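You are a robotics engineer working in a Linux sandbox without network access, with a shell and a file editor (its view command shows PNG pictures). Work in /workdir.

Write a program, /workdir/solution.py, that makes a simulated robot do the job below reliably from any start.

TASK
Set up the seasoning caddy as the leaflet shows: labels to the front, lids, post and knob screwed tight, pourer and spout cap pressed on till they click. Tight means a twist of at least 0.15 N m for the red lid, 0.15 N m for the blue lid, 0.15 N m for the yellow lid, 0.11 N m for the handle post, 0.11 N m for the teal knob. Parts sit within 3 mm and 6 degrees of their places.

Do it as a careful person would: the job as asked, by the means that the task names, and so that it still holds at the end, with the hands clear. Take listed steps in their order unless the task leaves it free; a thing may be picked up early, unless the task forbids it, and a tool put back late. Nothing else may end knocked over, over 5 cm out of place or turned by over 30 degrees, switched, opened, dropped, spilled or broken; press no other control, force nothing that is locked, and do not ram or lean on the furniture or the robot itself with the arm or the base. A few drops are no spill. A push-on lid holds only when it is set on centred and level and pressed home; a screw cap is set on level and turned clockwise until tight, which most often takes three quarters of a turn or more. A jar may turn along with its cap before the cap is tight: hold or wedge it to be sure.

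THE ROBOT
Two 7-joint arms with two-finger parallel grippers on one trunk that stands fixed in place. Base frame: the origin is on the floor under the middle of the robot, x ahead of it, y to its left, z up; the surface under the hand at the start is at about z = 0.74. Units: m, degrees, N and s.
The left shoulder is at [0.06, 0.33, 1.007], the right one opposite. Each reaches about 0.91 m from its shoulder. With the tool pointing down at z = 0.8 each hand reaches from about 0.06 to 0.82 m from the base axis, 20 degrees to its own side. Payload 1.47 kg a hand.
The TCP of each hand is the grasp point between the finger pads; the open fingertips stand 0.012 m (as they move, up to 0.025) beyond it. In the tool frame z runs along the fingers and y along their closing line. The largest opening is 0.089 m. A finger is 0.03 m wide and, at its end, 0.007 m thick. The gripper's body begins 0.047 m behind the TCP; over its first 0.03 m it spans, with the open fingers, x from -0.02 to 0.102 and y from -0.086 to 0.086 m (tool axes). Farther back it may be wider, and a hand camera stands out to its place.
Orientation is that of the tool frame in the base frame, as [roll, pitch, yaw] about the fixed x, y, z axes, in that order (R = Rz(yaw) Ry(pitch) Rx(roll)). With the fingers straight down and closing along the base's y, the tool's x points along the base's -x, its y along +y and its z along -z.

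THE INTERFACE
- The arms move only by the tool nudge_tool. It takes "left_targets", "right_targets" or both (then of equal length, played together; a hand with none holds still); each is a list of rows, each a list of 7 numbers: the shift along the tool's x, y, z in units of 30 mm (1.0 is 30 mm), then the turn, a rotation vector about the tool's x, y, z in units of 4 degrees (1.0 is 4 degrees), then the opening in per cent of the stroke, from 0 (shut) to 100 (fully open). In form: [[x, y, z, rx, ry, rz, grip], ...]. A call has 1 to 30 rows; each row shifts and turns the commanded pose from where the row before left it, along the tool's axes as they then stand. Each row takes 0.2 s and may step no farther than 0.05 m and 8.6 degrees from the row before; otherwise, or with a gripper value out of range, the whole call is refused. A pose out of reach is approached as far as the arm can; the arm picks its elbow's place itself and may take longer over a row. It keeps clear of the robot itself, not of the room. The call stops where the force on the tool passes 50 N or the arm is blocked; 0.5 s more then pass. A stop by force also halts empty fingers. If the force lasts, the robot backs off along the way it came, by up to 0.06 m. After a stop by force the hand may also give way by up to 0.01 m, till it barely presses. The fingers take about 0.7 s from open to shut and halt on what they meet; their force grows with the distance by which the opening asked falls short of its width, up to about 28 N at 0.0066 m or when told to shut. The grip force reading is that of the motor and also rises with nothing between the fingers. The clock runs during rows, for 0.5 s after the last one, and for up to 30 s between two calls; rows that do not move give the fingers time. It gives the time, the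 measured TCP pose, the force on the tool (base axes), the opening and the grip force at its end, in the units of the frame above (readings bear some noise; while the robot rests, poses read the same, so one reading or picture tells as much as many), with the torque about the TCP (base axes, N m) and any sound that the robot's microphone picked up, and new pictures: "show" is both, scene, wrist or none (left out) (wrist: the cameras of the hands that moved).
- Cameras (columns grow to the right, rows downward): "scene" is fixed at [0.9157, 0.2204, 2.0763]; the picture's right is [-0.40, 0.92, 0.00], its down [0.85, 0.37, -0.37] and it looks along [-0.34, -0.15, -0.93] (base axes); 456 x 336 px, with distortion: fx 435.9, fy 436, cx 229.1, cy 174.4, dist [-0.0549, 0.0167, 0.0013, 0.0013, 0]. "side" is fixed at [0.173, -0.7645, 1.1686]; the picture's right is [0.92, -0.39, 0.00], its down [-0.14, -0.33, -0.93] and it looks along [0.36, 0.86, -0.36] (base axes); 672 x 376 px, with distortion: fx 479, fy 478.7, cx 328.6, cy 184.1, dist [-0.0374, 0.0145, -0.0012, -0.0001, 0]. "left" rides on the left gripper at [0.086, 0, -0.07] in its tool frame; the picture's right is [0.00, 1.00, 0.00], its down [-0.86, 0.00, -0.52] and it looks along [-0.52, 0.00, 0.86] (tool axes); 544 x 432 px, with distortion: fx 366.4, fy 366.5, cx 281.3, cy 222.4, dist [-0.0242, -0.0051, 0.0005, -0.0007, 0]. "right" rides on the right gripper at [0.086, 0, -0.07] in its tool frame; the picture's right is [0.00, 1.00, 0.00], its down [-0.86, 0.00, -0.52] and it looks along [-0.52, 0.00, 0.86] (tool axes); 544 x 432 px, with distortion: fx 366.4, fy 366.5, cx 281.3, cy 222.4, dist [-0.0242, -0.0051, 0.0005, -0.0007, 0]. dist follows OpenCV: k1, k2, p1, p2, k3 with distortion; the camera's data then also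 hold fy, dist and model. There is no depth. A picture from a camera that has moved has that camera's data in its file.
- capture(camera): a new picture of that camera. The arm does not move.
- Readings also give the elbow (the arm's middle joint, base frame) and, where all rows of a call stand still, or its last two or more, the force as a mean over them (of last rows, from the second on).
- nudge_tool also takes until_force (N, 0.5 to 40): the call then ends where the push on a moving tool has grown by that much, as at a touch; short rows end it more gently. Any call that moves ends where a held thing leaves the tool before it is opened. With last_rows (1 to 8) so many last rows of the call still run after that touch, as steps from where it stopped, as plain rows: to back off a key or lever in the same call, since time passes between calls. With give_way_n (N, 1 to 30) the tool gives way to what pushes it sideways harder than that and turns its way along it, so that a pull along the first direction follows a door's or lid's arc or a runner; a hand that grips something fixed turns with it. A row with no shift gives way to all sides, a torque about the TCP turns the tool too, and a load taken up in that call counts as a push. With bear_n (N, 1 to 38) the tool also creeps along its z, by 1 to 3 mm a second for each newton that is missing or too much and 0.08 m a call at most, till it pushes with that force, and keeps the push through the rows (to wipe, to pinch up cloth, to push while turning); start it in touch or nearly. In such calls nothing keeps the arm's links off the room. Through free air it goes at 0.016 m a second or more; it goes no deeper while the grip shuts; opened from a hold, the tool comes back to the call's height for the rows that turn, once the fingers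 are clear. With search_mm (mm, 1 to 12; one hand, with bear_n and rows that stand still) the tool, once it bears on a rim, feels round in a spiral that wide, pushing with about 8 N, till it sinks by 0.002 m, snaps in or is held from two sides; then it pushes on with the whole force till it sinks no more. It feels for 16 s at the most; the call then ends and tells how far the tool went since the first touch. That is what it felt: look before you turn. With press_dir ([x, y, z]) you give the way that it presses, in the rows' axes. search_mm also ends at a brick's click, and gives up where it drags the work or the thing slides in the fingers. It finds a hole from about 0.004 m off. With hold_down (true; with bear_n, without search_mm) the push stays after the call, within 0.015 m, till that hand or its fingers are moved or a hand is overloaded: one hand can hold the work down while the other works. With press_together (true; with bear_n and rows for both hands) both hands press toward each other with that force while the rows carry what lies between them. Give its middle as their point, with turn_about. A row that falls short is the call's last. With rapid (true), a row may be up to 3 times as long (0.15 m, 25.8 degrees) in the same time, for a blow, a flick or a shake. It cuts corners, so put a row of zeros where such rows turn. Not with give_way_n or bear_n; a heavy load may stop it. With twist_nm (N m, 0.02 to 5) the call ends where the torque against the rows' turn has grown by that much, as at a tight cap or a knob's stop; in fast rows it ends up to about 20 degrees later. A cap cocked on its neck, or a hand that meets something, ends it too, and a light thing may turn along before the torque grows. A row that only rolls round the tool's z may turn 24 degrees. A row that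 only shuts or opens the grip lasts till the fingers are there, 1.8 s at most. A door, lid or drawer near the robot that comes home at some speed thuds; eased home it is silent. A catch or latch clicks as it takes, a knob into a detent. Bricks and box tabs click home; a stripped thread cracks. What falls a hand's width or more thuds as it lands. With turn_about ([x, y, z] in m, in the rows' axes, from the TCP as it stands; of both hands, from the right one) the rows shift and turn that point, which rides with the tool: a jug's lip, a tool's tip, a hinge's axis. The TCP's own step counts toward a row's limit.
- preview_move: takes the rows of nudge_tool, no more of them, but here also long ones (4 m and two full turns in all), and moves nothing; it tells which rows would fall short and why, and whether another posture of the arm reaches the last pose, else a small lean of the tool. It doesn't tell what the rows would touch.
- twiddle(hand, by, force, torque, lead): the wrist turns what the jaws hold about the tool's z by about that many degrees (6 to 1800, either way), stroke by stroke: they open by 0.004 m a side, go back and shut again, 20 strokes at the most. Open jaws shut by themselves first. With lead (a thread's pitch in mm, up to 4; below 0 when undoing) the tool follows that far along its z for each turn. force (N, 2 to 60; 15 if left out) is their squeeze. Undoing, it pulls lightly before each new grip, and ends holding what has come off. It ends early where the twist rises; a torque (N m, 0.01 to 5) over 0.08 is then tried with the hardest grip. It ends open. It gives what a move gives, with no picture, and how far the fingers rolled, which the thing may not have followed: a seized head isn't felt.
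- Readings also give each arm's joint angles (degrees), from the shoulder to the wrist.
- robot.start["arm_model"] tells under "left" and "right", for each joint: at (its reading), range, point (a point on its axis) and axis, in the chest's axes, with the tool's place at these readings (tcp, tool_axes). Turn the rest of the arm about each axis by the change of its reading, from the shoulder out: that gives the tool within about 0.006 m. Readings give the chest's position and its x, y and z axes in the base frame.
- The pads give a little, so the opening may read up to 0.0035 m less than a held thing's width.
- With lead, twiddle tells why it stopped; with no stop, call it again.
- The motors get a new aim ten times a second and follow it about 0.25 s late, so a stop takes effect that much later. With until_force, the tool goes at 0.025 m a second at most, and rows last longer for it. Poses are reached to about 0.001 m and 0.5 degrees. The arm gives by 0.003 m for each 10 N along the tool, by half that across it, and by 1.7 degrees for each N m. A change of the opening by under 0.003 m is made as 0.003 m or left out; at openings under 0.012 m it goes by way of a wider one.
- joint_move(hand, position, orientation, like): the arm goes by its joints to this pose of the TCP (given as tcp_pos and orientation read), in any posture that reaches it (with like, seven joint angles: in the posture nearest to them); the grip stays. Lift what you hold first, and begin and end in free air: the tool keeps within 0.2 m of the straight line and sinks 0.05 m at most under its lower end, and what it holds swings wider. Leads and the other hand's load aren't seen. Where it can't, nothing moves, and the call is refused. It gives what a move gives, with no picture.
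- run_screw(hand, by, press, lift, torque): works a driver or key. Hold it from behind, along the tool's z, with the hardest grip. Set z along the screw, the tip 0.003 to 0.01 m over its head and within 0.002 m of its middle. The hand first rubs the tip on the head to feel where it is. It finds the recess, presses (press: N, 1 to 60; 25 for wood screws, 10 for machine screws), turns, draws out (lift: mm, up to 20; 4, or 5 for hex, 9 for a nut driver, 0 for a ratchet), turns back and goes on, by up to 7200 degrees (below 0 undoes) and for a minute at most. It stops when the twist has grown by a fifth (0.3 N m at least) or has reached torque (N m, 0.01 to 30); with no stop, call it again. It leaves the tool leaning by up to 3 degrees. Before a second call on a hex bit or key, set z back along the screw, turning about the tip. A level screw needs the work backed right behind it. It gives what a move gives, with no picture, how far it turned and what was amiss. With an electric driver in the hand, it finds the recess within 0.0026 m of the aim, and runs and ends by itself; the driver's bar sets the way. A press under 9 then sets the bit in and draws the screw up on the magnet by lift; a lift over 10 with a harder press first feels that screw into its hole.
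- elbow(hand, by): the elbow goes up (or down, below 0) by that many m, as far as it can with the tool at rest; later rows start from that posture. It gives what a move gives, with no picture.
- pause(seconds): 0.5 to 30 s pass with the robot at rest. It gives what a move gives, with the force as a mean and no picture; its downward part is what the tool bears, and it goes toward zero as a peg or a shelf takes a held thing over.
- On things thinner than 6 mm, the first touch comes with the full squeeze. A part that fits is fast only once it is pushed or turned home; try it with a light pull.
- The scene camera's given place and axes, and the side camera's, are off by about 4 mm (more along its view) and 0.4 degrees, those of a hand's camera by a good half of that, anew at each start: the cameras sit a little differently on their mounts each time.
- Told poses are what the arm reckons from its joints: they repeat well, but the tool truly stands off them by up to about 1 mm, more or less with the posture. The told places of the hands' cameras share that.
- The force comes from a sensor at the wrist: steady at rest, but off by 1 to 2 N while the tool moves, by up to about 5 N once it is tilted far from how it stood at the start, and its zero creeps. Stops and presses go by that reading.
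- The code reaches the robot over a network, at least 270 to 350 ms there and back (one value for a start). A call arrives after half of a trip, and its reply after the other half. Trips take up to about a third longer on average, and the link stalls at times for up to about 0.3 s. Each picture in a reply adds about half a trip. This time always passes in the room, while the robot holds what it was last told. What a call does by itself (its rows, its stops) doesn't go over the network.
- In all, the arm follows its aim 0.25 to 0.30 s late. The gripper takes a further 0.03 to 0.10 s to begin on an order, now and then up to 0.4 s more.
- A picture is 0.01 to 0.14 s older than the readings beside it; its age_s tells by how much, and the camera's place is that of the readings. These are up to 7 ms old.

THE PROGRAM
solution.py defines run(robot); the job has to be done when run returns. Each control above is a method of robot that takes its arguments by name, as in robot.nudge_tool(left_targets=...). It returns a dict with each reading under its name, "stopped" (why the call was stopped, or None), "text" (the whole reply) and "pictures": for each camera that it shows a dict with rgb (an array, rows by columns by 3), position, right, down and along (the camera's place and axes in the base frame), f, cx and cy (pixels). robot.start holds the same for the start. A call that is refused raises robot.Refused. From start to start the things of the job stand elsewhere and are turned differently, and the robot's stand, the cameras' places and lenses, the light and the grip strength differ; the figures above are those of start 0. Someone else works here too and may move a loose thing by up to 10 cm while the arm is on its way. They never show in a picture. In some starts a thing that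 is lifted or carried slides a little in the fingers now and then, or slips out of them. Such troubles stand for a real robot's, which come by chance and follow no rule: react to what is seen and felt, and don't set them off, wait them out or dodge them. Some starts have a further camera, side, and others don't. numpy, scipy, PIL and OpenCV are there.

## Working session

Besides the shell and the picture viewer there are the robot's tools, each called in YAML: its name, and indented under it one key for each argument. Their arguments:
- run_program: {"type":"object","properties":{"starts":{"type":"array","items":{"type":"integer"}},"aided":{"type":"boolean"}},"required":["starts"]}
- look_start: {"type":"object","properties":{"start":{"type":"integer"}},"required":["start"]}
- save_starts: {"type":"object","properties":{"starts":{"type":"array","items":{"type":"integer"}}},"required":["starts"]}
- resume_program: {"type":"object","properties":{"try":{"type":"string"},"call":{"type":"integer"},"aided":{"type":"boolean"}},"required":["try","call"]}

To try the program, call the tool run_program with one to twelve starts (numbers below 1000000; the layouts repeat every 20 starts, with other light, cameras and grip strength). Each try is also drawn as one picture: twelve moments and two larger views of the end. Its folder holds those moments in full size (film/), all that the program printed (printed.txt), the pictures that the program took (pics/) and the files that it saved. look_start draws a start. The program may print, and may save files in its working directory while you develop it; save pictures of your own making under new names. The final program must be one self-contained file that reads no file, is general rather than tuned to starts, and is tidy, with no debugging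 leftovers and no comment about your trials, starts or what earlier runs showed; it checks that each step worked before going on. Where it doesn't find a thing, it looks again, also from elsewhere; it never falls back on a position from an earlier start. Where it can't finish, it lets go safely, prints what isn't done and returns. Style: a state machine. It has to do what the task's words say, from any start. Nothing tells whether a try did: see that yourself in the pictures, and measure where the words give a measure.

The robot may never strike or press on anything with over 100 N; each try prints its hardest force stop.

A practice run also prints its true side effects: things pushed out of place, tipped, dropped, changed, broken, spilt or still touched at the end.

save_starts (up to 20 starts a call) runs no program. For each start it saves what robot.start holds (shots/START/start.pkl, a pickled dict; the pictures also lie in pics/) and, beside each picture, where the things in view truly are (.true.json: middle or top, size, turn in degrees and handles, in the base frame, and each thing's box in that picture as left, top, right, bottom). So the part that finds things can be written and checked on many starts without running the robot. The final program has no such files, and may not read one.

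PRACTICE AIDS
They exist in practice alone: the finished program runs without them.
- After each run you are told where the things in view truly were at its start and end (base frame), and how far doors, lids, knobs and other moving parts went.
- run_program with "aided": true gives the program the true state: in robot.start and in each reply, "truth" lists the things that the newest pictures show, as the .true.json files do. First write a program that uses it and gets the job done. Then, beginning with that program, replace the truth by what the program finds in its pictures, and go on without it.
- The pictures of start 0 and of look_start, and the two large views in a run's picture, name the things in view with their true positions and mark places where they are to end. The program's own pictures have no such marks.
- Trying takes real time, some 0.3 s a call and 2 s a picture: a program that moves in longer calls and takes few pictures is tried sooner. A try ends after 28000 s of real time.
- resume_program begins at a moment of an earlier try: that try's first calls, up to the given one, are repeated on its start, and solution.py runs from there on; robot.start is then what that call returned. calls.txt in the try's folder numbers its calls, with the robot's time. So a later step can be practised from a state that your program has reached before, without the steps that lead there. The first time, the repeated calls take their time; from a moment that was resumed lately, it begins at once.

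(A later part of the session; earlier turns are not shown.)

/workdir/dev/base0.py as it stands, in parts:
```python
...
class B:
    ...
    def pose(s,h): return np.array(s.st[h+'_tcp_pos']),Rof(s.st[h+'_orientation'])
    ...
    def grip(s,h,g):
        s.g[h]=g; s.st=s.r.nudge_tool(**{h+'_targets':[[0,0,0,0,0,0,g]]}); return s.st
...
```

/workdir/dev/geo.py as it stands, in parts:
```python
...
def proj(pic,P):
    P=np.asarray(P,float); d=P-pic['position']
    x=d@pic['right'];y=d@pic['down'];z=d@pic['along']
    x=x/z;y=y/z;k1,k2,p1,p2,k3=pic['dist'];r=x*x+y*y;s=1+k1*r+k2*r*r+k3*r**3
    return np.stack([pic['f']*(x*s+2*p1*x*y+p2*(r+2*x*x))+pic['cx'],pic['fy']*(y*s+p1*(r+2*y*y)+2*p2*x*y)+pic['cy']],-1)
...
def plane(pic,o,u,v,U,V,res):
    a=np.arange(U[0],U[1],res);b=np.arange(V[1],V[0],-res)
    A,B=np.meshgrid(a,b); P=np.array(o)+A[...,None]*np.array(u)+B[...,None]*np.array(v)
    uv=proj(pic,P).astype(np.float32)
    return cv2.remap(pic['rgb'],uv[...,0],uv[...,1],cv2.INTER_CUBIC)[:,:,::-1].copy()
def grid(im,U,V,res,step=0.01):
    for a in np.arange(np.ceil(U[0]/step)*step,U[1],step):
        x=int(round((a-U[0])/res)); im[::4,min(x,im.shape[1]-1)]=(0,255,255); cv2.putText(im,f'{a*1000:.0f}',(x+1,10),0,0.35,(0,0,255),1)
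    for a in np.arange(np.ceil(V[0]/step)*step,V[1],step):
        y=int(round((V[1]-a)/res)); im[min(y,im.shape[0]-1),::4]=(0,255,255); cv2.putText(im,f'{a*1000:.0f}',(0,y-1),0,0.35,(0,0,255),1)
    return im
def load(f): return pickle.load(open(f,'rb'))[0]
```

View /tmp/a.png

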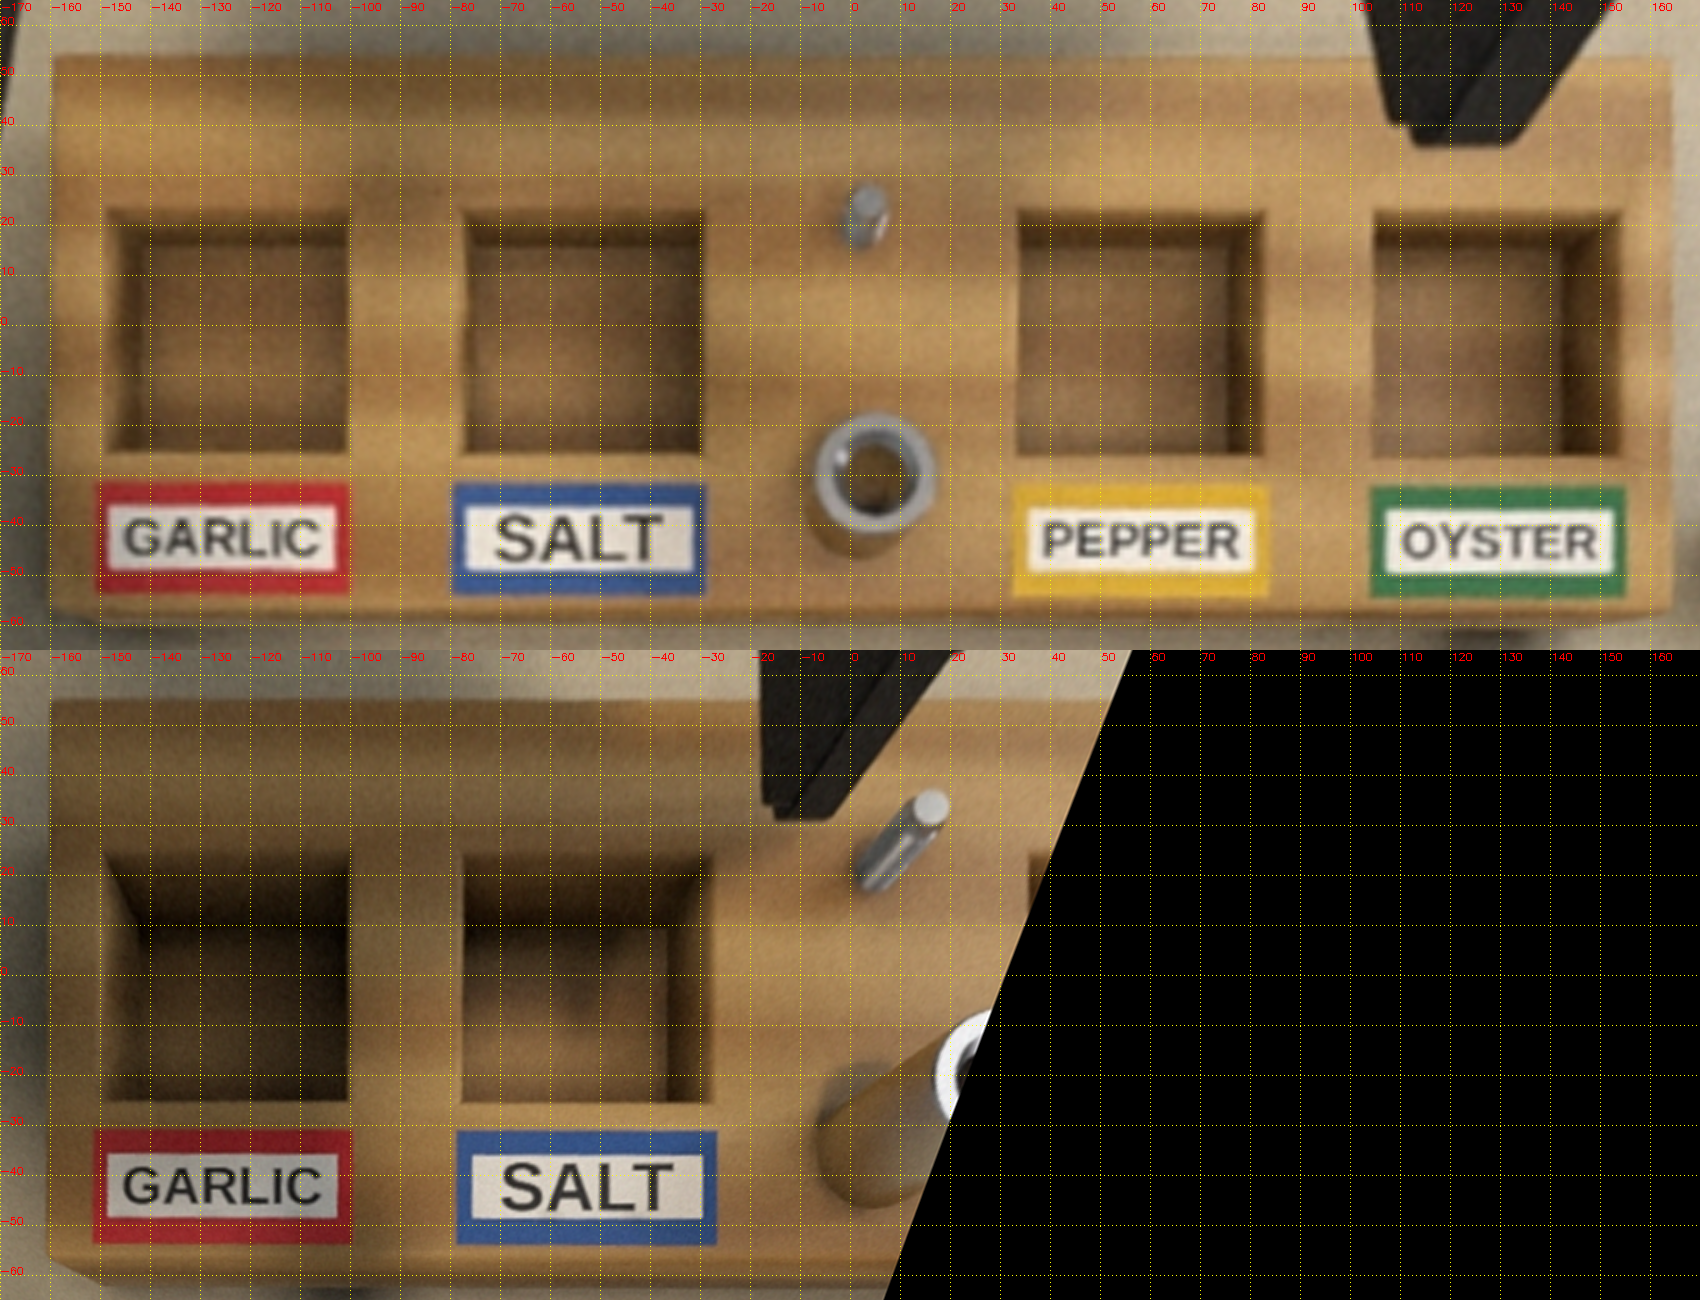

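```bash
cd /workdir/dev; cat > truth.py <<'E'
import json,glob
def truth(i):
    d={}
    for f in glob.glob(f'/workdir/shots/{i}/pics/*.true.json'):
        for t in json.load(open(f))['things']: d[(t['name'],tuple(t['centre']))]=t
    return list(d.values())
E
python3 -c "
from geo import *
from truth import *
import collections
S=collections.defaultdict(set)
for i in range(20):
    for t in truth(i): S[t['name']].add((tuple(t['size']),tuple(t['foot_top_z']),t['tilt']))
for k,v in S.items(): print(k,v)
ims=[]
U=(-0.7,0.6);V=(-0.1,1.1);res=0.0035
for i in range(20):
    s=pickle.load(open(f'../shots/{i}/start.pkl','rb'))
    im=plane(s['pictures']['scene'],[0,0,0.74],[0,-1,0],[1,0,0],(-0.9,0.6),V,res)
    im=grid(im,(-0.9,0.6),V,res,0.2); cv2.putText(im,str(i),(200,30),0,0.7,(0,0,255),2)
    ims.append(im)
cv2.imwrite('/tmp/a.png',np.vstack([np.hstack(ims[r*4:r*4+4]) for r in range(5)]))
"
```

```text
bamboo caddy base {((0.32, 0.11, 0.058), (0.74, 0.798), 0)}
garlic shaker {((0.046, 0.046, 0.086), (0.74, 0.826), 0)}
sifter top {((0.035, 0.035, 0.017), (0.74, 0.757), 0)}
salt shaker {((0.046, 0.046, 0.086), (0.74, 0.826), 0)}
pepper shaker {((0.046, 0.046, 0.086), (0.74, 0.826), 0)}
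oyster sauce cruet {((0.046, 0.046, 0.112), (0.74, 0.852), 0)}
teal spice spoon {((0.028, 0.012, 0.114), (0.745, 0.858), 0)}
red lid {((0.044, 0.044, 0.023), (0.74, 0.763), 0)}
blue lid {((0.044, 0.044, 0.023), (0.74, 0.763), 0)}
yellow lid {((0.044, 0.044, 0.023), (0.74, 0.763), 0)}
green pourer {((0.032, 0.032, 0.038), (0.74, 0.778), 0)}
black spout cap {((0.018, 0.018, 0.022), (0.74, 0.758), 90), ((0.018, 0.018, 0.022), (0.74, 0.762), 0)}
handle post {((0.025, 0.025, 0.142), (0.74, 0.882), 0)}
teal knob {((0.041, 0.041, 0.034), (0.74, 0.774), 0)}
```

View /tmp/a.png

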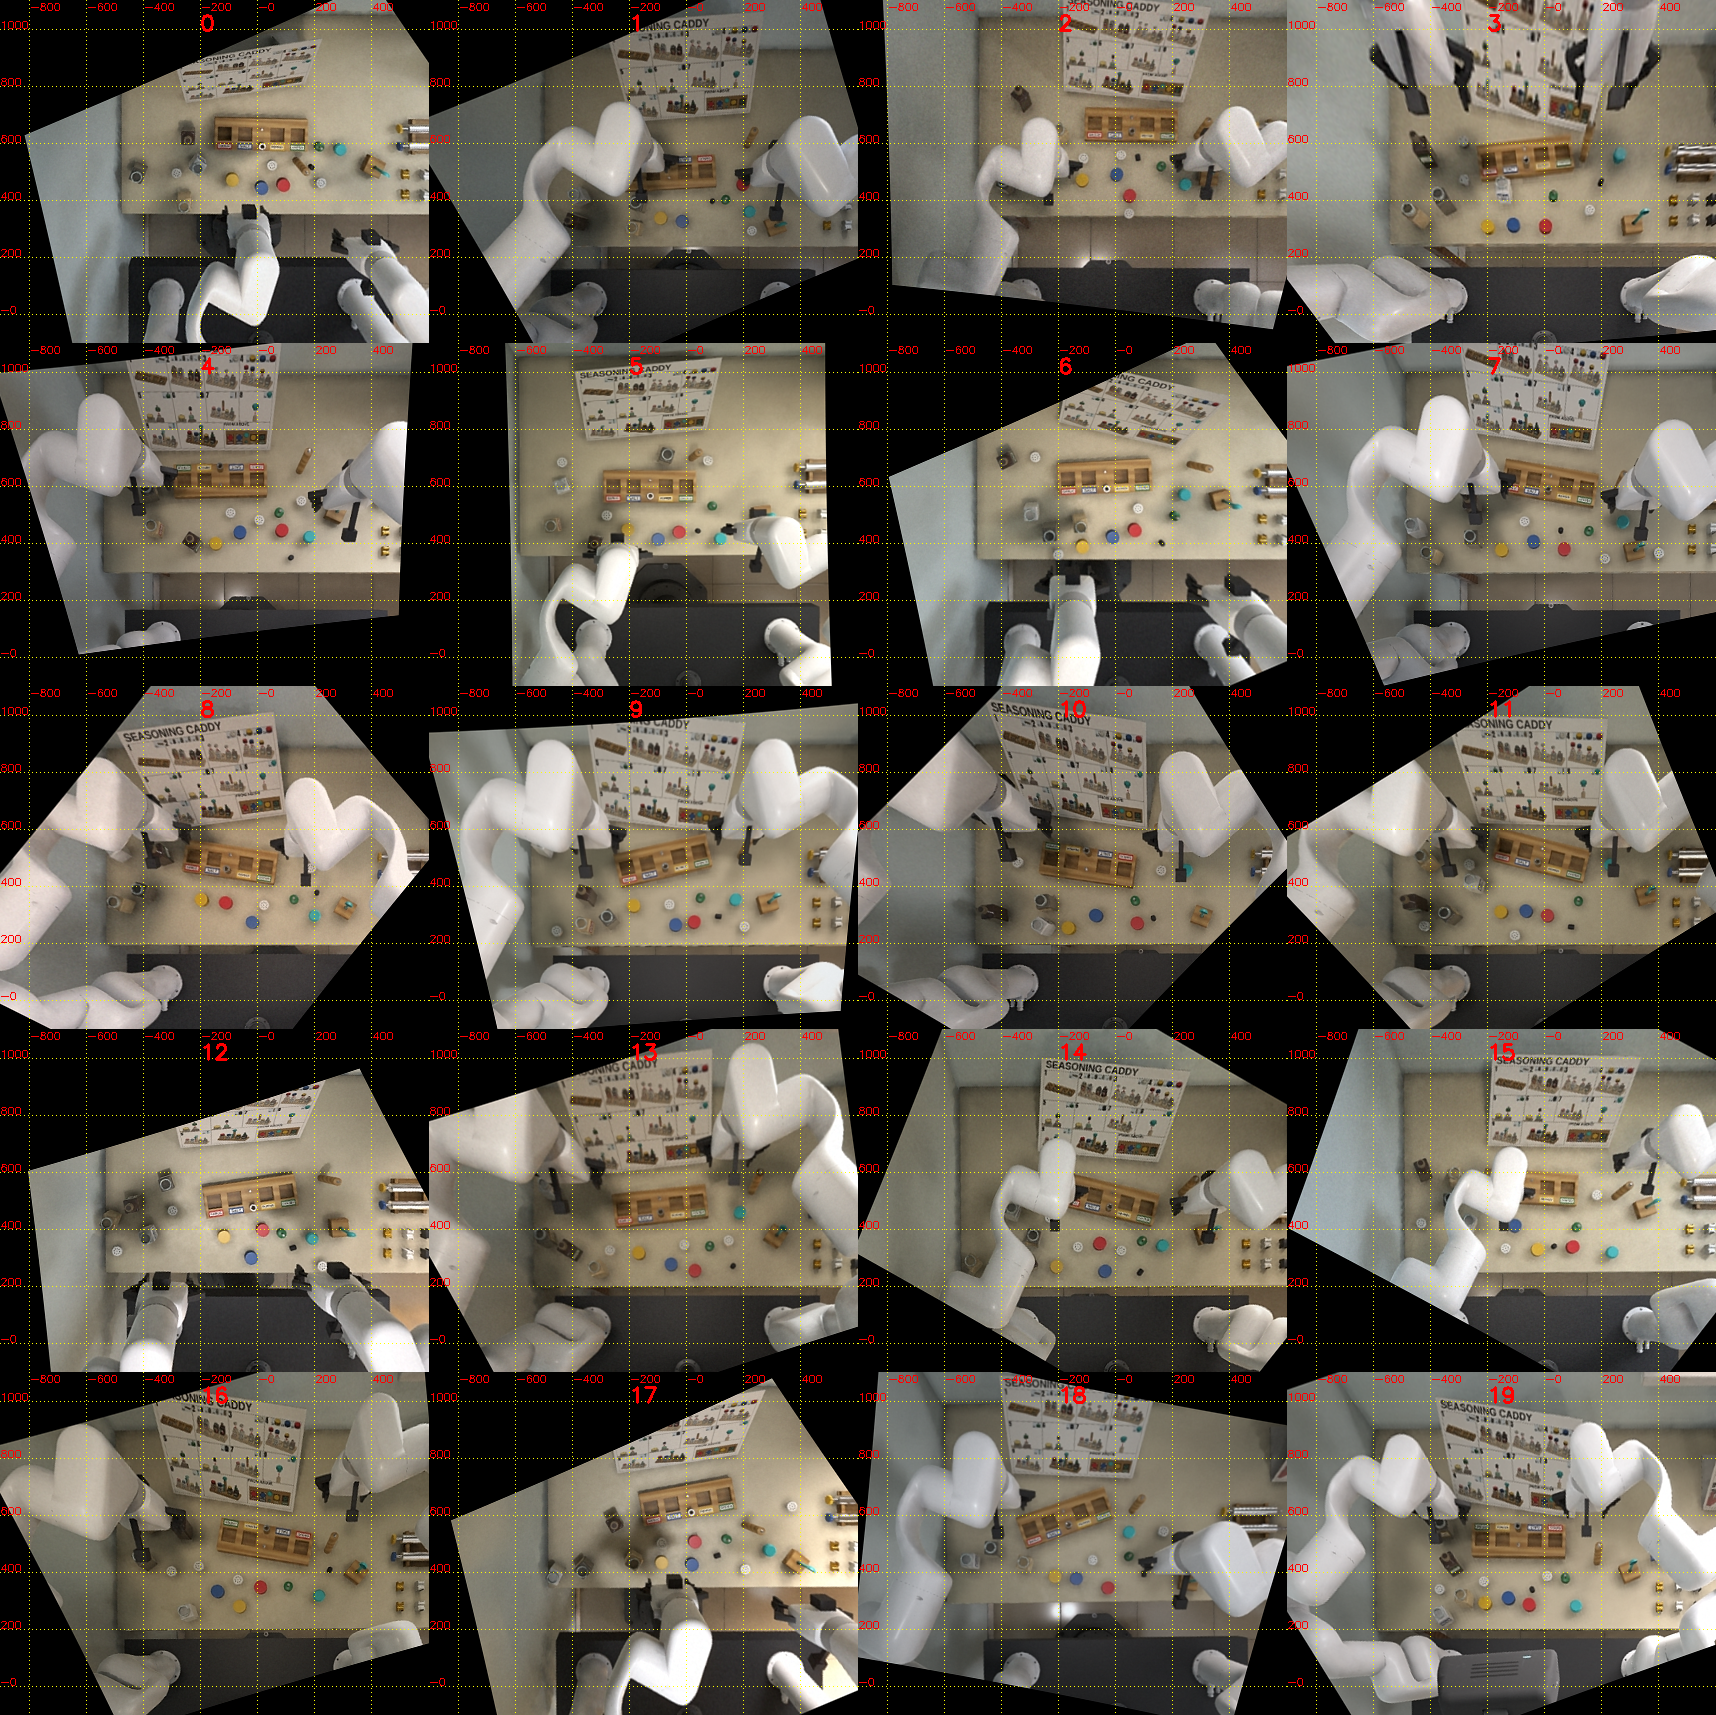

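```bash
cd /workdir/dev
cat > kin0.py <<'E'
import numpy as np
from scipy.spatial.transform import Rotation as Rot
class Arm:
    def __init__(s,st,h):
        m=st['arm_model'][h]; C=np.array(st['chest axes']).T; c=np.array(st['chest position'])
        s.at=np.array(m['at']);s.pt=np.array(m['point'])@C.T+c;s.ax=np.array(m['axis'])@C.T
        s.ax/=np.linalg.norm(s.ax,axis=1)[:,None]
        s.tcp=C@m['tcp']+c;s.R=C@np.array(m['tool_axes']).T; s.rng=np.array(m['range'])
    def fk(s,q):
        R=np.eye(3);t=np.zeros(3);P=[];A=[]
        for i in range(7):
            P.append(R@s.pt[i]+t);A.append(R@s.ax[i])
            Ri=Rot.from_rotvec(s.ax[i]*np.radians(q[i]-s.at[i])).as_matrix()
            t=R@(s.pt[i]-Ri@s.pt[i])+t;R=R@Ri
        return R@s.tcp+t,R@s.R,np.array(P),np.array(A)
    def track(s,q,p,R,n=40,W=None):
        q=np.array(q,float);p0,R0,_,_=s.fk(q);rv=Rot.from_matrix(R@R0.T).as_rotvec()
        W=np.ones(7) if W is None else W
        for k in range(1,n+1):
            pk=p0+(p-p0)*k/n;Rk=Rot.from_rotvec(rv*k/n).as_matrix()@R0
            for it in range(3):
                pc,Rc,P,A=s.fk(q);J=np.vstack([np.cross(A,pc-P).T,A.T])*W
                e=np.r_[pk-pc,Rot.from_matrix(Rk@Rc.T).as_rotvec()]
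                q+=np.degrees(W*(J.T@np.linalg.solve(J@J.T+1e-5*np.eye(6),e)))
        return q
E
python3 -c "
from kin0 import *
import pickle,re
s=pickle.load(open('../shots/0/start.pkl','rb'))
L=[l for l in open('../runs/003_start0/printed.txt') if ' aim ' in l]
D=[]
for l in L:
    g=re.findall(r'\[([^\]]*)\]',l); D.append((l.split()[0],eval('['+g[1]+']'),eval('['+g[2]+']'),eval('['+g[3]+']')))
np.set_printoptions(precision=1,suppress=True,linewidth=150)
for i,(n,p,o,q) in enumerate(D):
    A=Arm(s,'left' if i<10 else 'right')
    pf,Rf,_,_=A.fk(q)
    R=Rot.from_euler('xyz',o,degrees=True).as_matrix()
    qp=A.track(D[i-1][3] if i not in(0,10) else s[('left' if i<10 else 'right')+'_joint angles'],np.array(p),R)
    print(n,(pf-p)*1000,np.array(q),qp)
"
python3 -c "
from kin0 import *
from geo import *
ims=[]
for i,c in [(0,'scene'),(4,'scene'),(2,'scene'),(12,'scene'),(3,'scene'),(5,'scene'),(17,'scene'),(9,'scene')]:
    s=pickle.load(open(f'../shots/{i}/start.pkl','rb'));pic=s['pictures'][c]
    im=pic['rgb'][:,:,::-1].copy()
    for h in('left','right'):
        p,R,P,A=Arm(s,h).fk(s[h+'_joint angles'])
        uv=proj(pic,np.vstack([P,p])).astype(np.int32);cv2.polylines(im,[uv],False,(0,0,255))
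        for j in(1,3,5):
            uv=proj(pic,[P[j],P[j]+0.1*A[j]]).astype(np.int32);cv2.polylines(im,[uv],False,(0,160,0))
    ims.append(im)
cv2.imwrite('/tmp/a.png',np.vstack([np.hstack(ims[r*4:r*4+4]) for r in range(2)]))
"
```

```text
cad_top [-0.2  0.4  0.1] [  23.7   58.4    6.7   21.8    3.1  116.2 -151. ] [  23.7   57.6    6.2   23.3    3.5  115.5 -151.1]
cad_top2 [0.1 0.5 0.2] [  23.5   59.1    7.3   24.5    2.5  113.  -151.1] [  23.6   60.     7.7   22.9    2.1  113.7 -151. ]
cad_front [0.4 0.1 0.5] [  34.    23.    -1.5  114.3  -32.    24.4 -120.1] [  39.    23.1   -6.7  114.6  -28.1   23.5 -122.7]
cad_l [-0.3 -0.4  0.1] [  13.6   36.    10.6   89.4   -7.3   55.5 -153.7] [  14.    36.    10.    89.3   -6.9   55.5 -154. ]
salt [-0.6 -0.6 -0.2] [   3.7    8.8    9.8  122.2   -2.    49.2 -165.3] [   3.5    8.8    9.9  122.1   -2.    49.2 -165.3]
salt_top [-0.2  0.4 -0.3] [   5.2   42.2    6.8   72.9    1.3   95.7 -168.8] [   3.8   42.4    9.    72.8    0.1   95.7 -168. ]
cruet [0.3 0.7 0.4] [   2.8   23.6    5.7   97.9   -2.8   58.8 -170.5] [   3.4   23.6    5.1   97.9   -2.5   58.8 -170.8]
cruet2 [-0.2  3.6 -0.7] [ -54.4   16.5   71.   124.3  -25.3   32.8 -174.2] [   2.9    5.8   12.4  124.9    0.2   30.2 -191.8]
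pepper [-0.2  0.1  0.1] [  83.8   -6.1  -88.7  123.    -7.    60.9 -175.7] [ -95.4    6.4   90.6  122.9   -7.4   61.  -175.4]
garlic [-0.5 -0.6  0.2] [  76.7   -4.6  -80.8  124.3   -6.5   60.3 -175.4] [  80.2   -6.5  -83.9  124.2   -8.7   60.5 -173.7]
sifter [ 0.   0.3 -0. ] [ 122.5  -30.3 -105.1  134.2  -43.    46.1 -131.9] [ 132.1  -18.5 -115.7  135.8  -27.3   39.3 -143. ]
cap [-0.4  0.1 -0.3] [ 129.3  -32.6 -105.4  124.5  -40.    53.4 -132.1] [ 129.3  -32.3 -105.6  124.6  -39.6   53.1 -132.4]
pourer [0.3 0.4 0.1] [ 124.2  -28.5 -111.1  128.9  -53.7   36.  -129.4] [ 124.   -28.6 -110.9  129.   -54.    36.1 -129.2]
post [ 0.4 -0.3  0.3] [ 106.8  -15.4  -77.2  131.3  -39.1   40.4 -124.2] [ 109.5  -18.6  -79.   130.9  -43.1   42.4 -121.6]
spoon [ 0.2  0.5 -0.3] [  63.7  -45.8  -70.9  146.1  -62.1   46.5 -144.8] [  63.3  -45.3  -70.7  146.2  -61.5   46.1 -145.1]
spoon2 [-0.2  0.1 -0.2] [ 72.8 -14.2 -66.3 136.2 -43.   49.7 -84.9] [ 73.2 -14.5 -66.7 136.2 -43.3  49.9 -84.7]
lid [-0.5  0.6 -0.1] [ 101.4   13.   -63.   145.7   -5.9   13.4 -133.7] [  89.6    9.5  -53.1  145.2  -19.3   14.2 -123.9]
```

View /tmp/a.png

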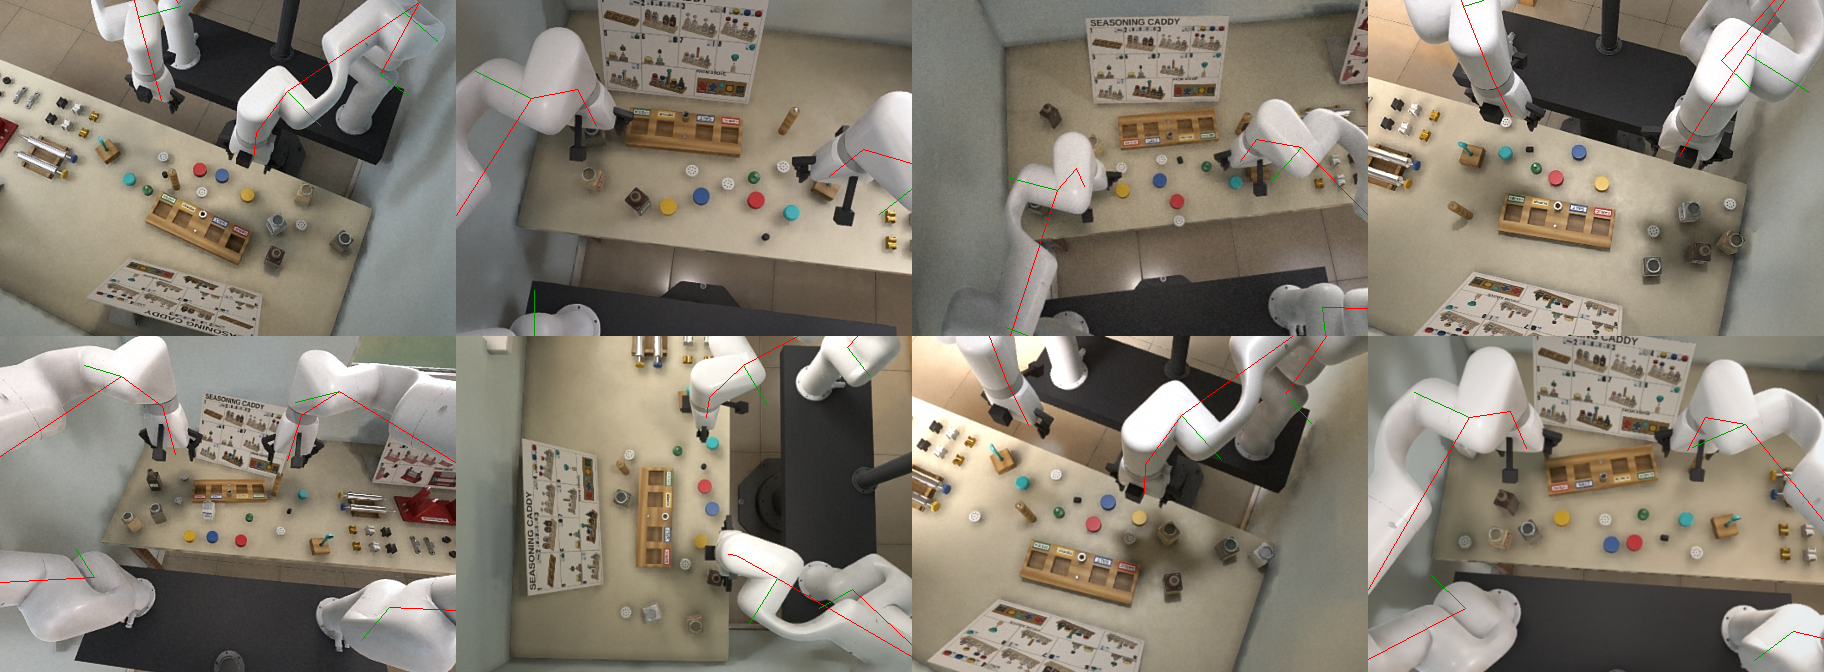

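```bash
cd /workdir; cat dev/base0.py dev/kin0.py > solution.py; cat >> solution.py <<'E'
def run(robot):
    b=B(robot); A={h:Arm(robot.start,h) for h in('left','right')}
    def jm(h,q):
        p,R,_,_=A[h].fk(q); t=b.st['time']
        try:
            b.st=robot.joint_move(hand=h,position=list(map(float,p)),orientation=list(map(float,Rot.from_matrix(R).as_euler('xyz',degrees=True))),like=list(map(float,q)))
        except robot.Refused as e: print('REF',e);return
        p2,R2=b.pose(h)
        print(h,q,b.st[h+'_joint angles'],((p2-p)*1000).round(1),np.degrees(Rot.from_matrix(R2@R.T).as_rotvec()).round(2),round(b.st['time']-t,1),b.st['stopped'])
    def snap(n,cams):
        for c in cams:
            r=robot.capture(camera=c);pickle.dump((r['pictures'][c],b.st['left_joint angles'],b.st['right_joint angles']),open(f'{n}_{c}.pkl','wb'))
    jm('left',[30,10,0,100,0,90,0])
    print(b.st['text'])
    snap('a',['scene','side'])
    jm('right',[-10,0,0,90,0,90,0])
    jm('left',[30,30,0,90,0,0,90])
    snap('b',['scene','side'])
    jm('left',[10,30,40,100,-30,70,-90])
    jm('left',[11,30,40,100,-30,70,-90])
    jm('left',[50,30,-30,100,20,70,150])
    jm('left',[50,30,-30,100,20,70,-150])
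    jm('left',[30,15,0,100,0,85,-60])
    jm('right',[0,-30,0,130,60,10,90])
    # right camera looks at the left hand
    pl=b.pose('left')[0]
    for i,(tg,cam) in enumerate([(pl+[0,0,0.08],pl+[0,-0.33,0.08]),(pl+[-0.2,0.1,0.25],pl+[-0.15,-0.45,0.25])]):
        al=(tg-cam)/np.linalg.norm(tg-cam);ri=np.cross([0,0,1],al);ri/=np.linalg.norm(ri);dn=np.cross(al,ri)
        R=np.stack([ri,dn,al],1)@np.array([[0,1,0],[-0.857,0,-0.516],[-0.516,0,0.857]])
        p=cam-R@[0.086,0,-0.07]
        try: b.st=robot.joint_move(hand='right',position=list(map(float,p)),orientation=list(map(float,Rot.from_matrix(R).as_euler('xyz',degrees=True))))
        except robot.Refused as e: print('REF',e);continue
        print(b.st['right_joint angles'])
        snap(f'c{i}',['right'])
        if i==0:
            b.grip('left',40);snap('g40',['right']);print(b.st['left_opening'])
            jm('left',[30,15,0,100,0,85,-150]);snap('g40s',['right'])
            b.grip('left',100);snap('g100s',['right'])
E
```

```text
(no output)
```

run_program:
  starts: [5]

```text
start 5: the program ran to its end; ended at 50 s after 23 calls; force stops 0; side effects: none; picture: runs/004_start5/film.png
truly, at the start (base frame, m): bamboo caddy base middle [0.586, 0.134, 0.769], turned -90.0 degrees; garlic shaker middle [0.454, 0.466, 0.783], turned 11.0 degrees; sifter top middle [0.672, 0.436, 0.748], turned -85.0 degrees; salt shaker middle [0.587, 0.432, 0.783], turned 20.0 degrees; sifter top middle [0.487, 0.283, 0.748], turned -134.0 degrees; pepper shaker middle [0.688, 0.079, 0.783], turned 161.0 degrees; sifter top middle [0.676, -0.069, 0.748], turned -27.0 degrees; oyster sauce cruet middle [0.396, 0.321, 0.796], turned 77.0 degrees; teal spice spoon middle [0.488, -0.255,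 0.802], turned -82.0 degrees; red lid middle [0.428, 0.031, 0.752], turned -63.0 degrees; blue lid middle [0.403, 0.104, 0.752], turned -107.0 degrees; yellow lid middle [0.438, 0.209, 0.752], turned -125.0 degrees; green pourer middle [0.519, -0.085, 0.759], turned -52.0 degrees; black spout cap middle [0.432, -0.034, 0.751], turned -106.0 degrees; handle post middle [0.687, -0.015, 0.811], turned -88.0 degrees; teal knob middle [0.405, -0.109, 0.757], turned -13.0 degrees
truly, at the end (base frame, m): bamboo caddy base middle [0.586, 0.134, 0.769], turned -90.0 degrees; garlic shaker middle [0.454, 0.466, 0.783], turned 11.0 degrees; sifter top middle [0.672, 0.436, 0.748], turned -85.0 degrees; salt shaker middle [0.587, 0.432, 0.783], turned 20.0 degrees; sifter top middle [0.487, 0.283, 0.748], turned -134.0 degrees; pepper shaker middle [0.688, 0.079, 0.783], turned 161.0 degrees; sifter top middle [0.676, -0.069, 0.748], turned -27.0 degrees; oyster sauce cruet middle [0.396, 0.321, 0.796], turned 77.0 degrees; teal spice spoon middle [0.488, -0.255, 0.802], turned -82.0 degrees; red lid middle [0.428, 0.031, 0.752], turned -63.0 degrees; blue lid middle [0.403, 0.104, 0.752], turned -107.0 degrees; yellow lid middle [0.438, 0.209, 0.752], turned -125.0 degrees; green pourer middle [0.519, -0.085, 0.759], turned -52.0 degrees; black spout cap middle [0.432, -0.034, 0.751], turned -106.0 degrees; handle post middle [0.687, -0.015, 0.811], turned -88.0 degrees; teal knob middle [0.405, -0.109, 0.757], turned -13.0 degrees
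left [30, 10, 0, 100, 0, 90, 0] [34.1, 9.9, -4.4, 100.2, 0.6, 89.9, -0.6] [-0.2  0.2 -0.3] [-0.05 -0.08 -0.  ] 3.8 None
time: 3.8
left_tcp_pos: [0.439, 0.1112, 0.984]
left_orientation: [180.0, 19.9, -30.0]
left_ft_force: [-0.1, 0.1, 0.1]
left_moment: [-0.02, -0.01, 0.01]
left_opening: 0.0887
left_grasp_force: 0.0
left_joint angles: [34.1, 9.9, -4.4, 100.2, 0.6, 89.9, -0.6]
left_elbow: [0.147, 0.276, 1.2868]
right_tcp_pos: [0.4492, -0.112, 1.0275]
right_orientation: [-180.0, 0.0, 180.0]
right_ft_force: [-0.2, 0.0, 0.0]
right_moment: [0.01, -0.03, 0.0]
right_opening: 0.0887
right_grasp_force: 0.0
right_joint angles: [35.4, -6.3, -5.8, 113.9, -0.7, 72.4, -150.2]
right_elbow: [0.079, -0.3228, 1.3039]
chest position: [0.0, -0.0001, 1.007]
chest axes: [[1.0, 0.0, 0.0], [0.0, 1.0, 0.0], [0.0, 0.0, 1.0]]
right [-10, 0, 0, 90, 0, 90, 0] [9.9, 0.1, -20.1, 89.9, 0.3, 90.2, -0.3] [-0.1 -0.2 -0.2] [0.23 0.16 0.1 ] 5.2 None
left [30, 30, 0, 90, 0, 0, 90] [31.4, 30.1, -1.3, 89.9, 3.4, 0.0, 87.3] [ 0.1 -0.3 -0.7] [-0.   0.   0.1] 2.8 None
left [10, 30, 40, 100, -30, 70, -90] [11.5, 29.2, 38.0, 100.3, -29.0, 69.3, -90.6] [-0.2  0.2 -0.2] [-0.03 -0.12 -0.02] 5.7 None
left [11, 30, 40, 100, -30, 70, -90] [10.6, 30.0, 40.4, 100.2, -30.3, 69.9, -89.6] [ 0.1  0.2 -0.2] [-0.07 -0.26  0.17] 1.1 None
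left [50, 30, -30, 100, 20, 70, 150] [49.1, 29.6, -28.7, 100.2, 19.2, 69.6, 150.6] [-0.1 -0.3 -0.1] [ 0.06 -0.12 -0.12] 5.8 None
left [50, 30, -30, 100, 20, 70, -150] [48.6, 29.5, -28.3, 100.2, 19.1, 69.6, -149.3] [-0.2  0.1  0.1] [-0.06 -0.1   0.17] 6.9 None
left [30, 15, 0, 100, 0, 85, -60] [28.9, 14.9, 1.3, 100.0, -0.2, 85.0, -59.6] [-0.1 -0.4  0.5] [-0.05 -0.09  0.2 ] 2.8 None
right [0, -30, 0, 130, 60, 10, 90] [0.2, -30.0, 0.0, 130.1, 60.1, 9.6, 89.9] [-0.4 -0.2 -0.6] [-0.06 -0.1  -0.15] 2.8 None
[51.8, -19.4, -43.8, 131.9, 51.9, 63.2, 73.4]
0.036
left [30, 15, 0, 100, 0, 85, -150] [25.7, 14.9, 4.9, 100.1, -1.3, 85.0, -149.1] [-0.5  0.6  0.3] [ 0.18 -0.12 -0.12] 3.3 None
[10.0, -40.7, -24.5, 123.3, 43.5, 105.4, 86.1]
```

```bash
cd /workdir/dev; cat > sph.py <<'E'
from kin0 import *
from geo import *
s=pickle.load(open('../shots/5/start.pkl','rb'))
# link, x,y,z (zero posture, from the shoulder), r
S=np.array([(1,0,0,0,.065),(2,0,.06,0,.06),(2,0,.05,.10,.055),(2,0,0,.17,.055),(3,0.02,0,.24,.055),(3,.0525,-.07,.293,.055),(3,.0525,0,.293,.055),
(4,.0525,.0,.293,.055),(4,.13,0,.27,.055),(4,.13,0,.2,.05),(4,.13,0,.14,.05),(5,.13,.05,.09,.04),(5,.13,.075,.03,.04),(5,.13,.07,-.0495,.048),(6,.13,0,-.0495,.048),(6,.206,0,-.03,.052),(6,.206,0,-.1,.045),(7,.206,0,-.17,.045)])
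def spheres(h,q):
    A=Arm(s,h);sh=A.pt[0]
    def chain(q):
        R=np.eye(3);t=np.zeros(3);o=[]
        for i in range(7):
            Ri=Rot.from_rotvec(A.ax[i]*np.radians(q[i]-A.at[i])).as_matrix()
            t=R@(A.pt[i]-Ri@A.pt[i])+t;R=R@Ri;o.append((R,t))
        return o
    c0=chain([0]*7);c=chain(q)
    return [(c[int(l)-1][0]@(c0[int(l)-1][0].T@(sh+[x,y,z]-c0[int(l)-1][1]))+c[int(l)-1][1],r,int(l)) for l,x,y,z,r in S]
ims=[]
for n in['a_scene','b_scene','a_side','b_side','c0_right','c1_right']:
    pic,ql,qr=pickle.load(open(f'../runs/004_start5/{n}.pkl','rb'))
    im=cv2.resize(pic['rgb'][:,:,::-1],None,fx=1.3,fy=1.3)
    for h,q in(('left',ql),('right',qr)):
        if h=='right' and 'right' in n: continue
        for c,r,l in spheres(h,q):
            d=c-pic['position'];D=np.linalg.norm(d);d/=D
            if d@pic['along']<0.5:continue
            u=np.cross(d,[0.1,0.2,1]);u/=np.linalg.norm(u);v=np.cross(d,u);t=np.linspace(0,6.3,30)[:,None]
            cv2.polylines(im,[(proj(pic,c+r*(u*np.cos(t)+v*np.sin(t)))*1.3).astype(np.int32)],True,[(0,0,255),(0,160,0),(255,0,0)][l%3])
    ims.append(cv2.copyMakeBorder(im,0,562-im.shape[0],0,874-im.shape[1],0))
cv2.imwrite('/tmp/a.png',np.vstack([np.hstack(ims[r*2:r*2+2]) for r in range(3)]))
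E
python3 sph.py
```

```text
(no output)
```

View /tmp/a.png

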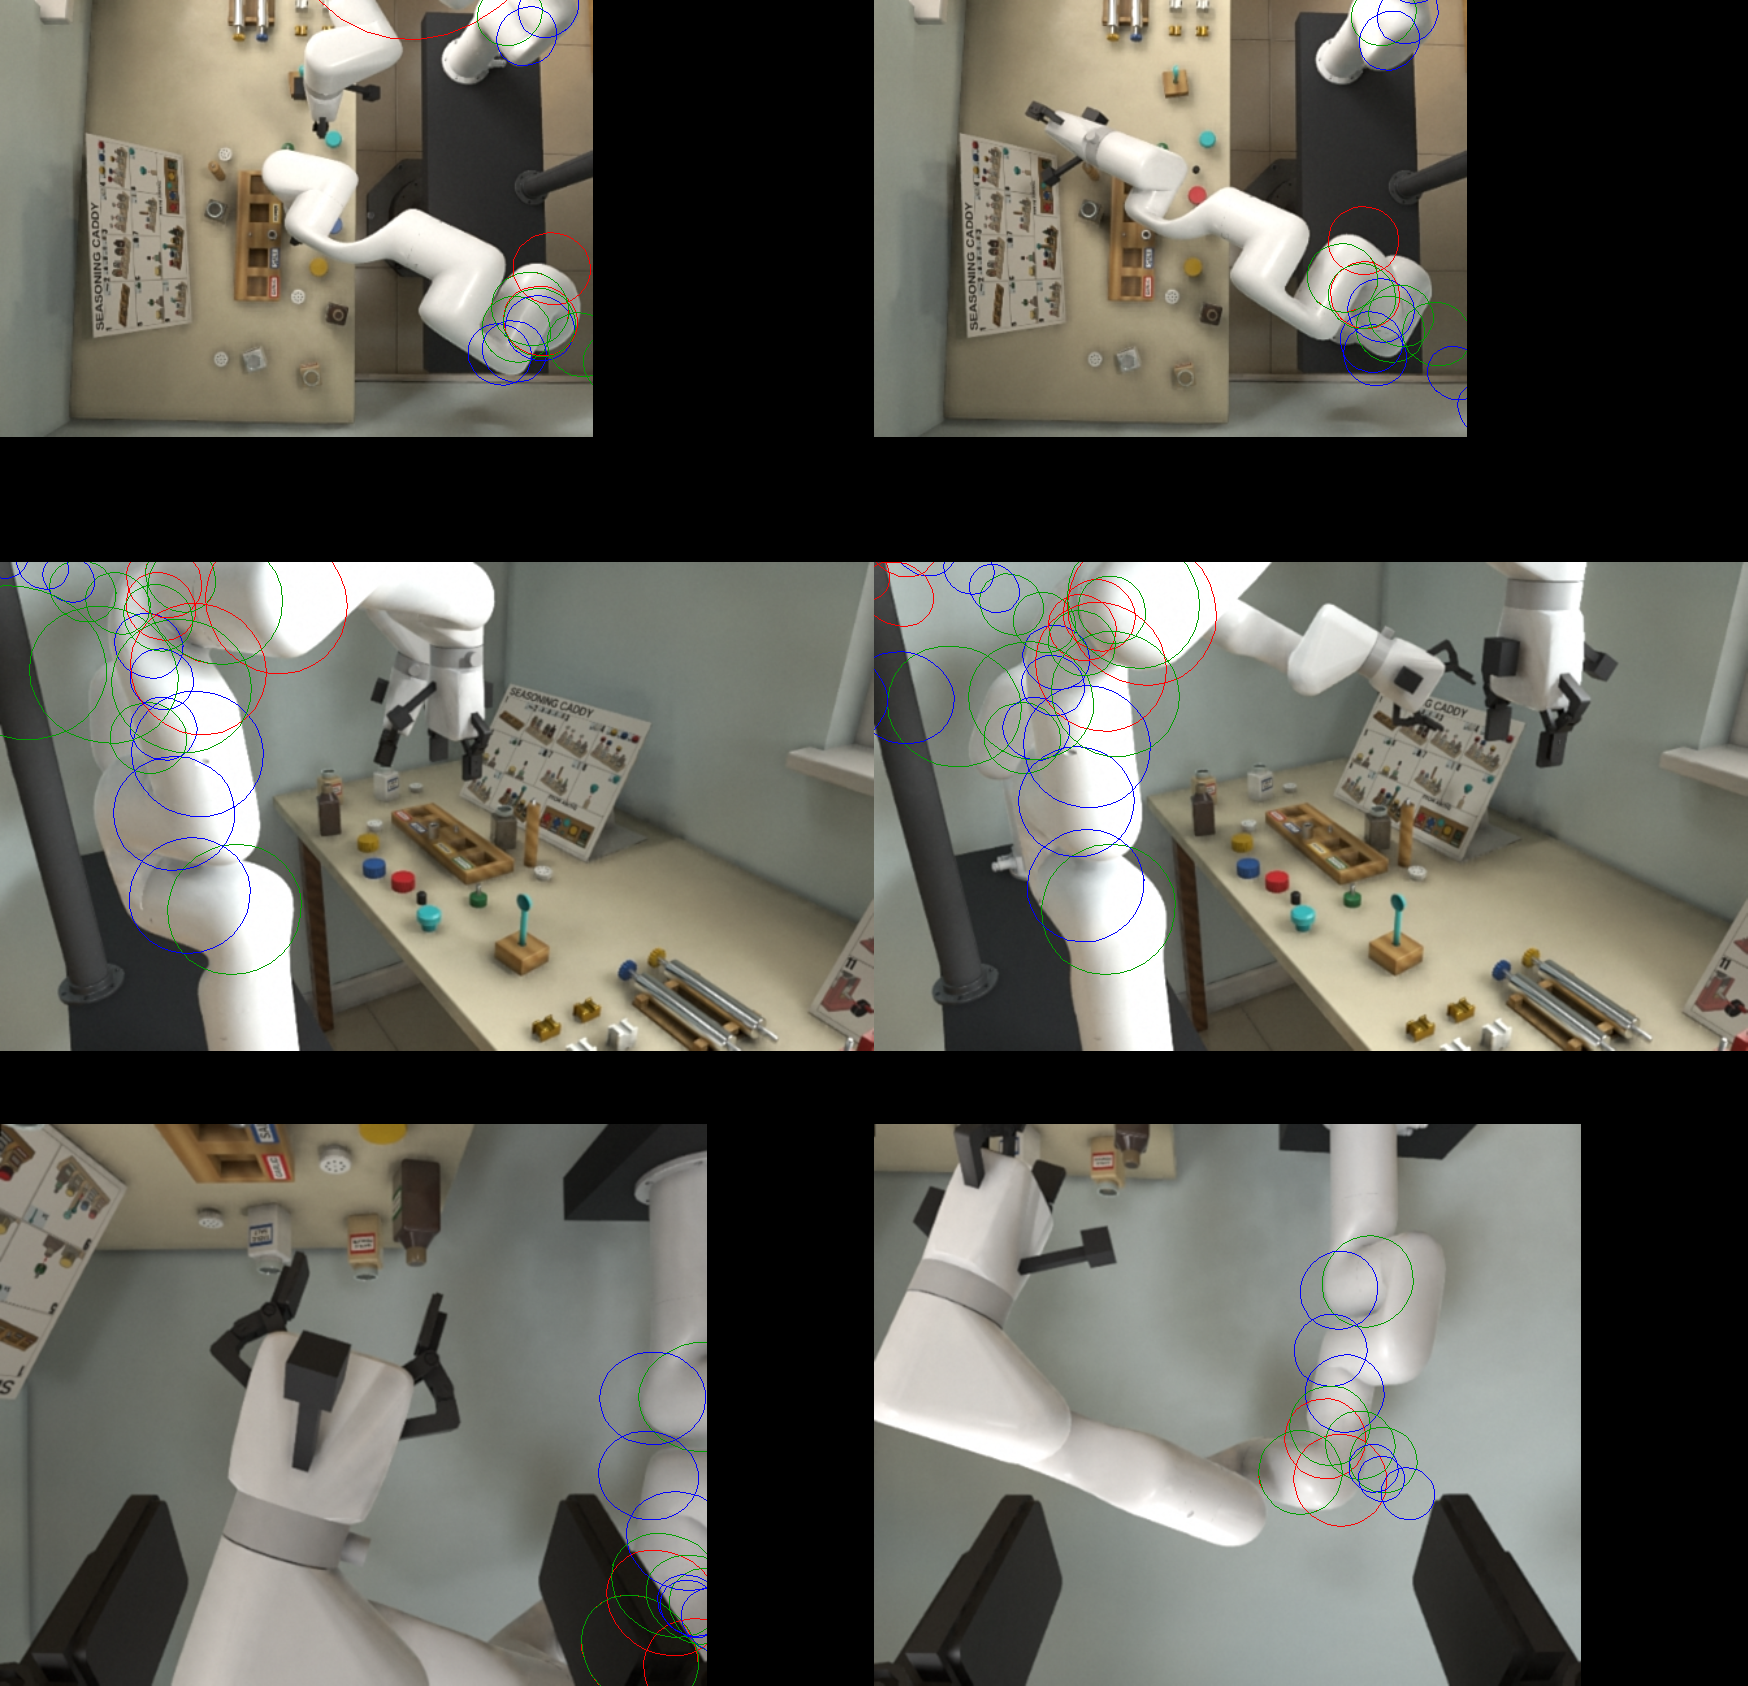

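```bash
cd /workdir/dev; python3 - <<'E'
import re
t=open('sph.py').read()
a=t.index('S=np.array');b=t.index('def spheres')
t=t[:a]+'''S=np.array([(1,0,0,0,.06),(2,0,.07,0,.055),(2,0,.07,.11,.055),(2,0,0,.13,.055),(3,0.0,0,.2,.05),(3,.03,.07,.22,.048),(3,.0525,.07,.293,.048),
(4,.0525,.0,.293,.05),(4,.13,0,.36,.05),(4,.21,0,.3705,.048),(5,.26,.03,.3705,.04),(5,.32,.075,.3705,.035),(5,.395,.07,.3705,.042),(6,.395,0,.3705,.045),(6,.471,0,.40,.045),(6,.471,0,.33,.045),(7,.471,0,.26,.045)])
'''+t[b:]
t=t.replace('chain([0]*7)','chain([0,0,0,90,0,90,0])').replace("['a_scene','b_scene','a_side','b_side','c0_right','c1_right']","['a_scene','b_scene','c1_right']").replace("ims.append(cv2.copyMakeBorder(im,0,562-im.shape[0],0,874-im.shape[1],0))","ims.append(cv2.copyMakeBorder(im,0,562-im.shape[0],0,0,0))").replace("np.vstack([np.hstack(ims[r*2:r*2+2]) for r in range(3)])","np.hstack(ims)")
t+='''
ims=[]
for n,ax in[('c0',1),('g40',1),('g40s',0),('g100s',0)]:
    pic,ql,qr=pickle.load(open(f'../runs/004_start5/{n}_right.pkl','rb'))
    p,R,_,_=Arm(s,'left').fk(ql);U=(-.12,.12);V=(-.03,.22)
    ims.append(grid(plane(pic,p,R[:,ax],-R[:,2],U,V,.0005),U,V,.0005,.02))
cv2.imwrite('/tmp/b.png',np.hstack(ims))
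'''
open('sph.py','w').write(t)
E
python3 sph.py
```

```text
(no output)
```

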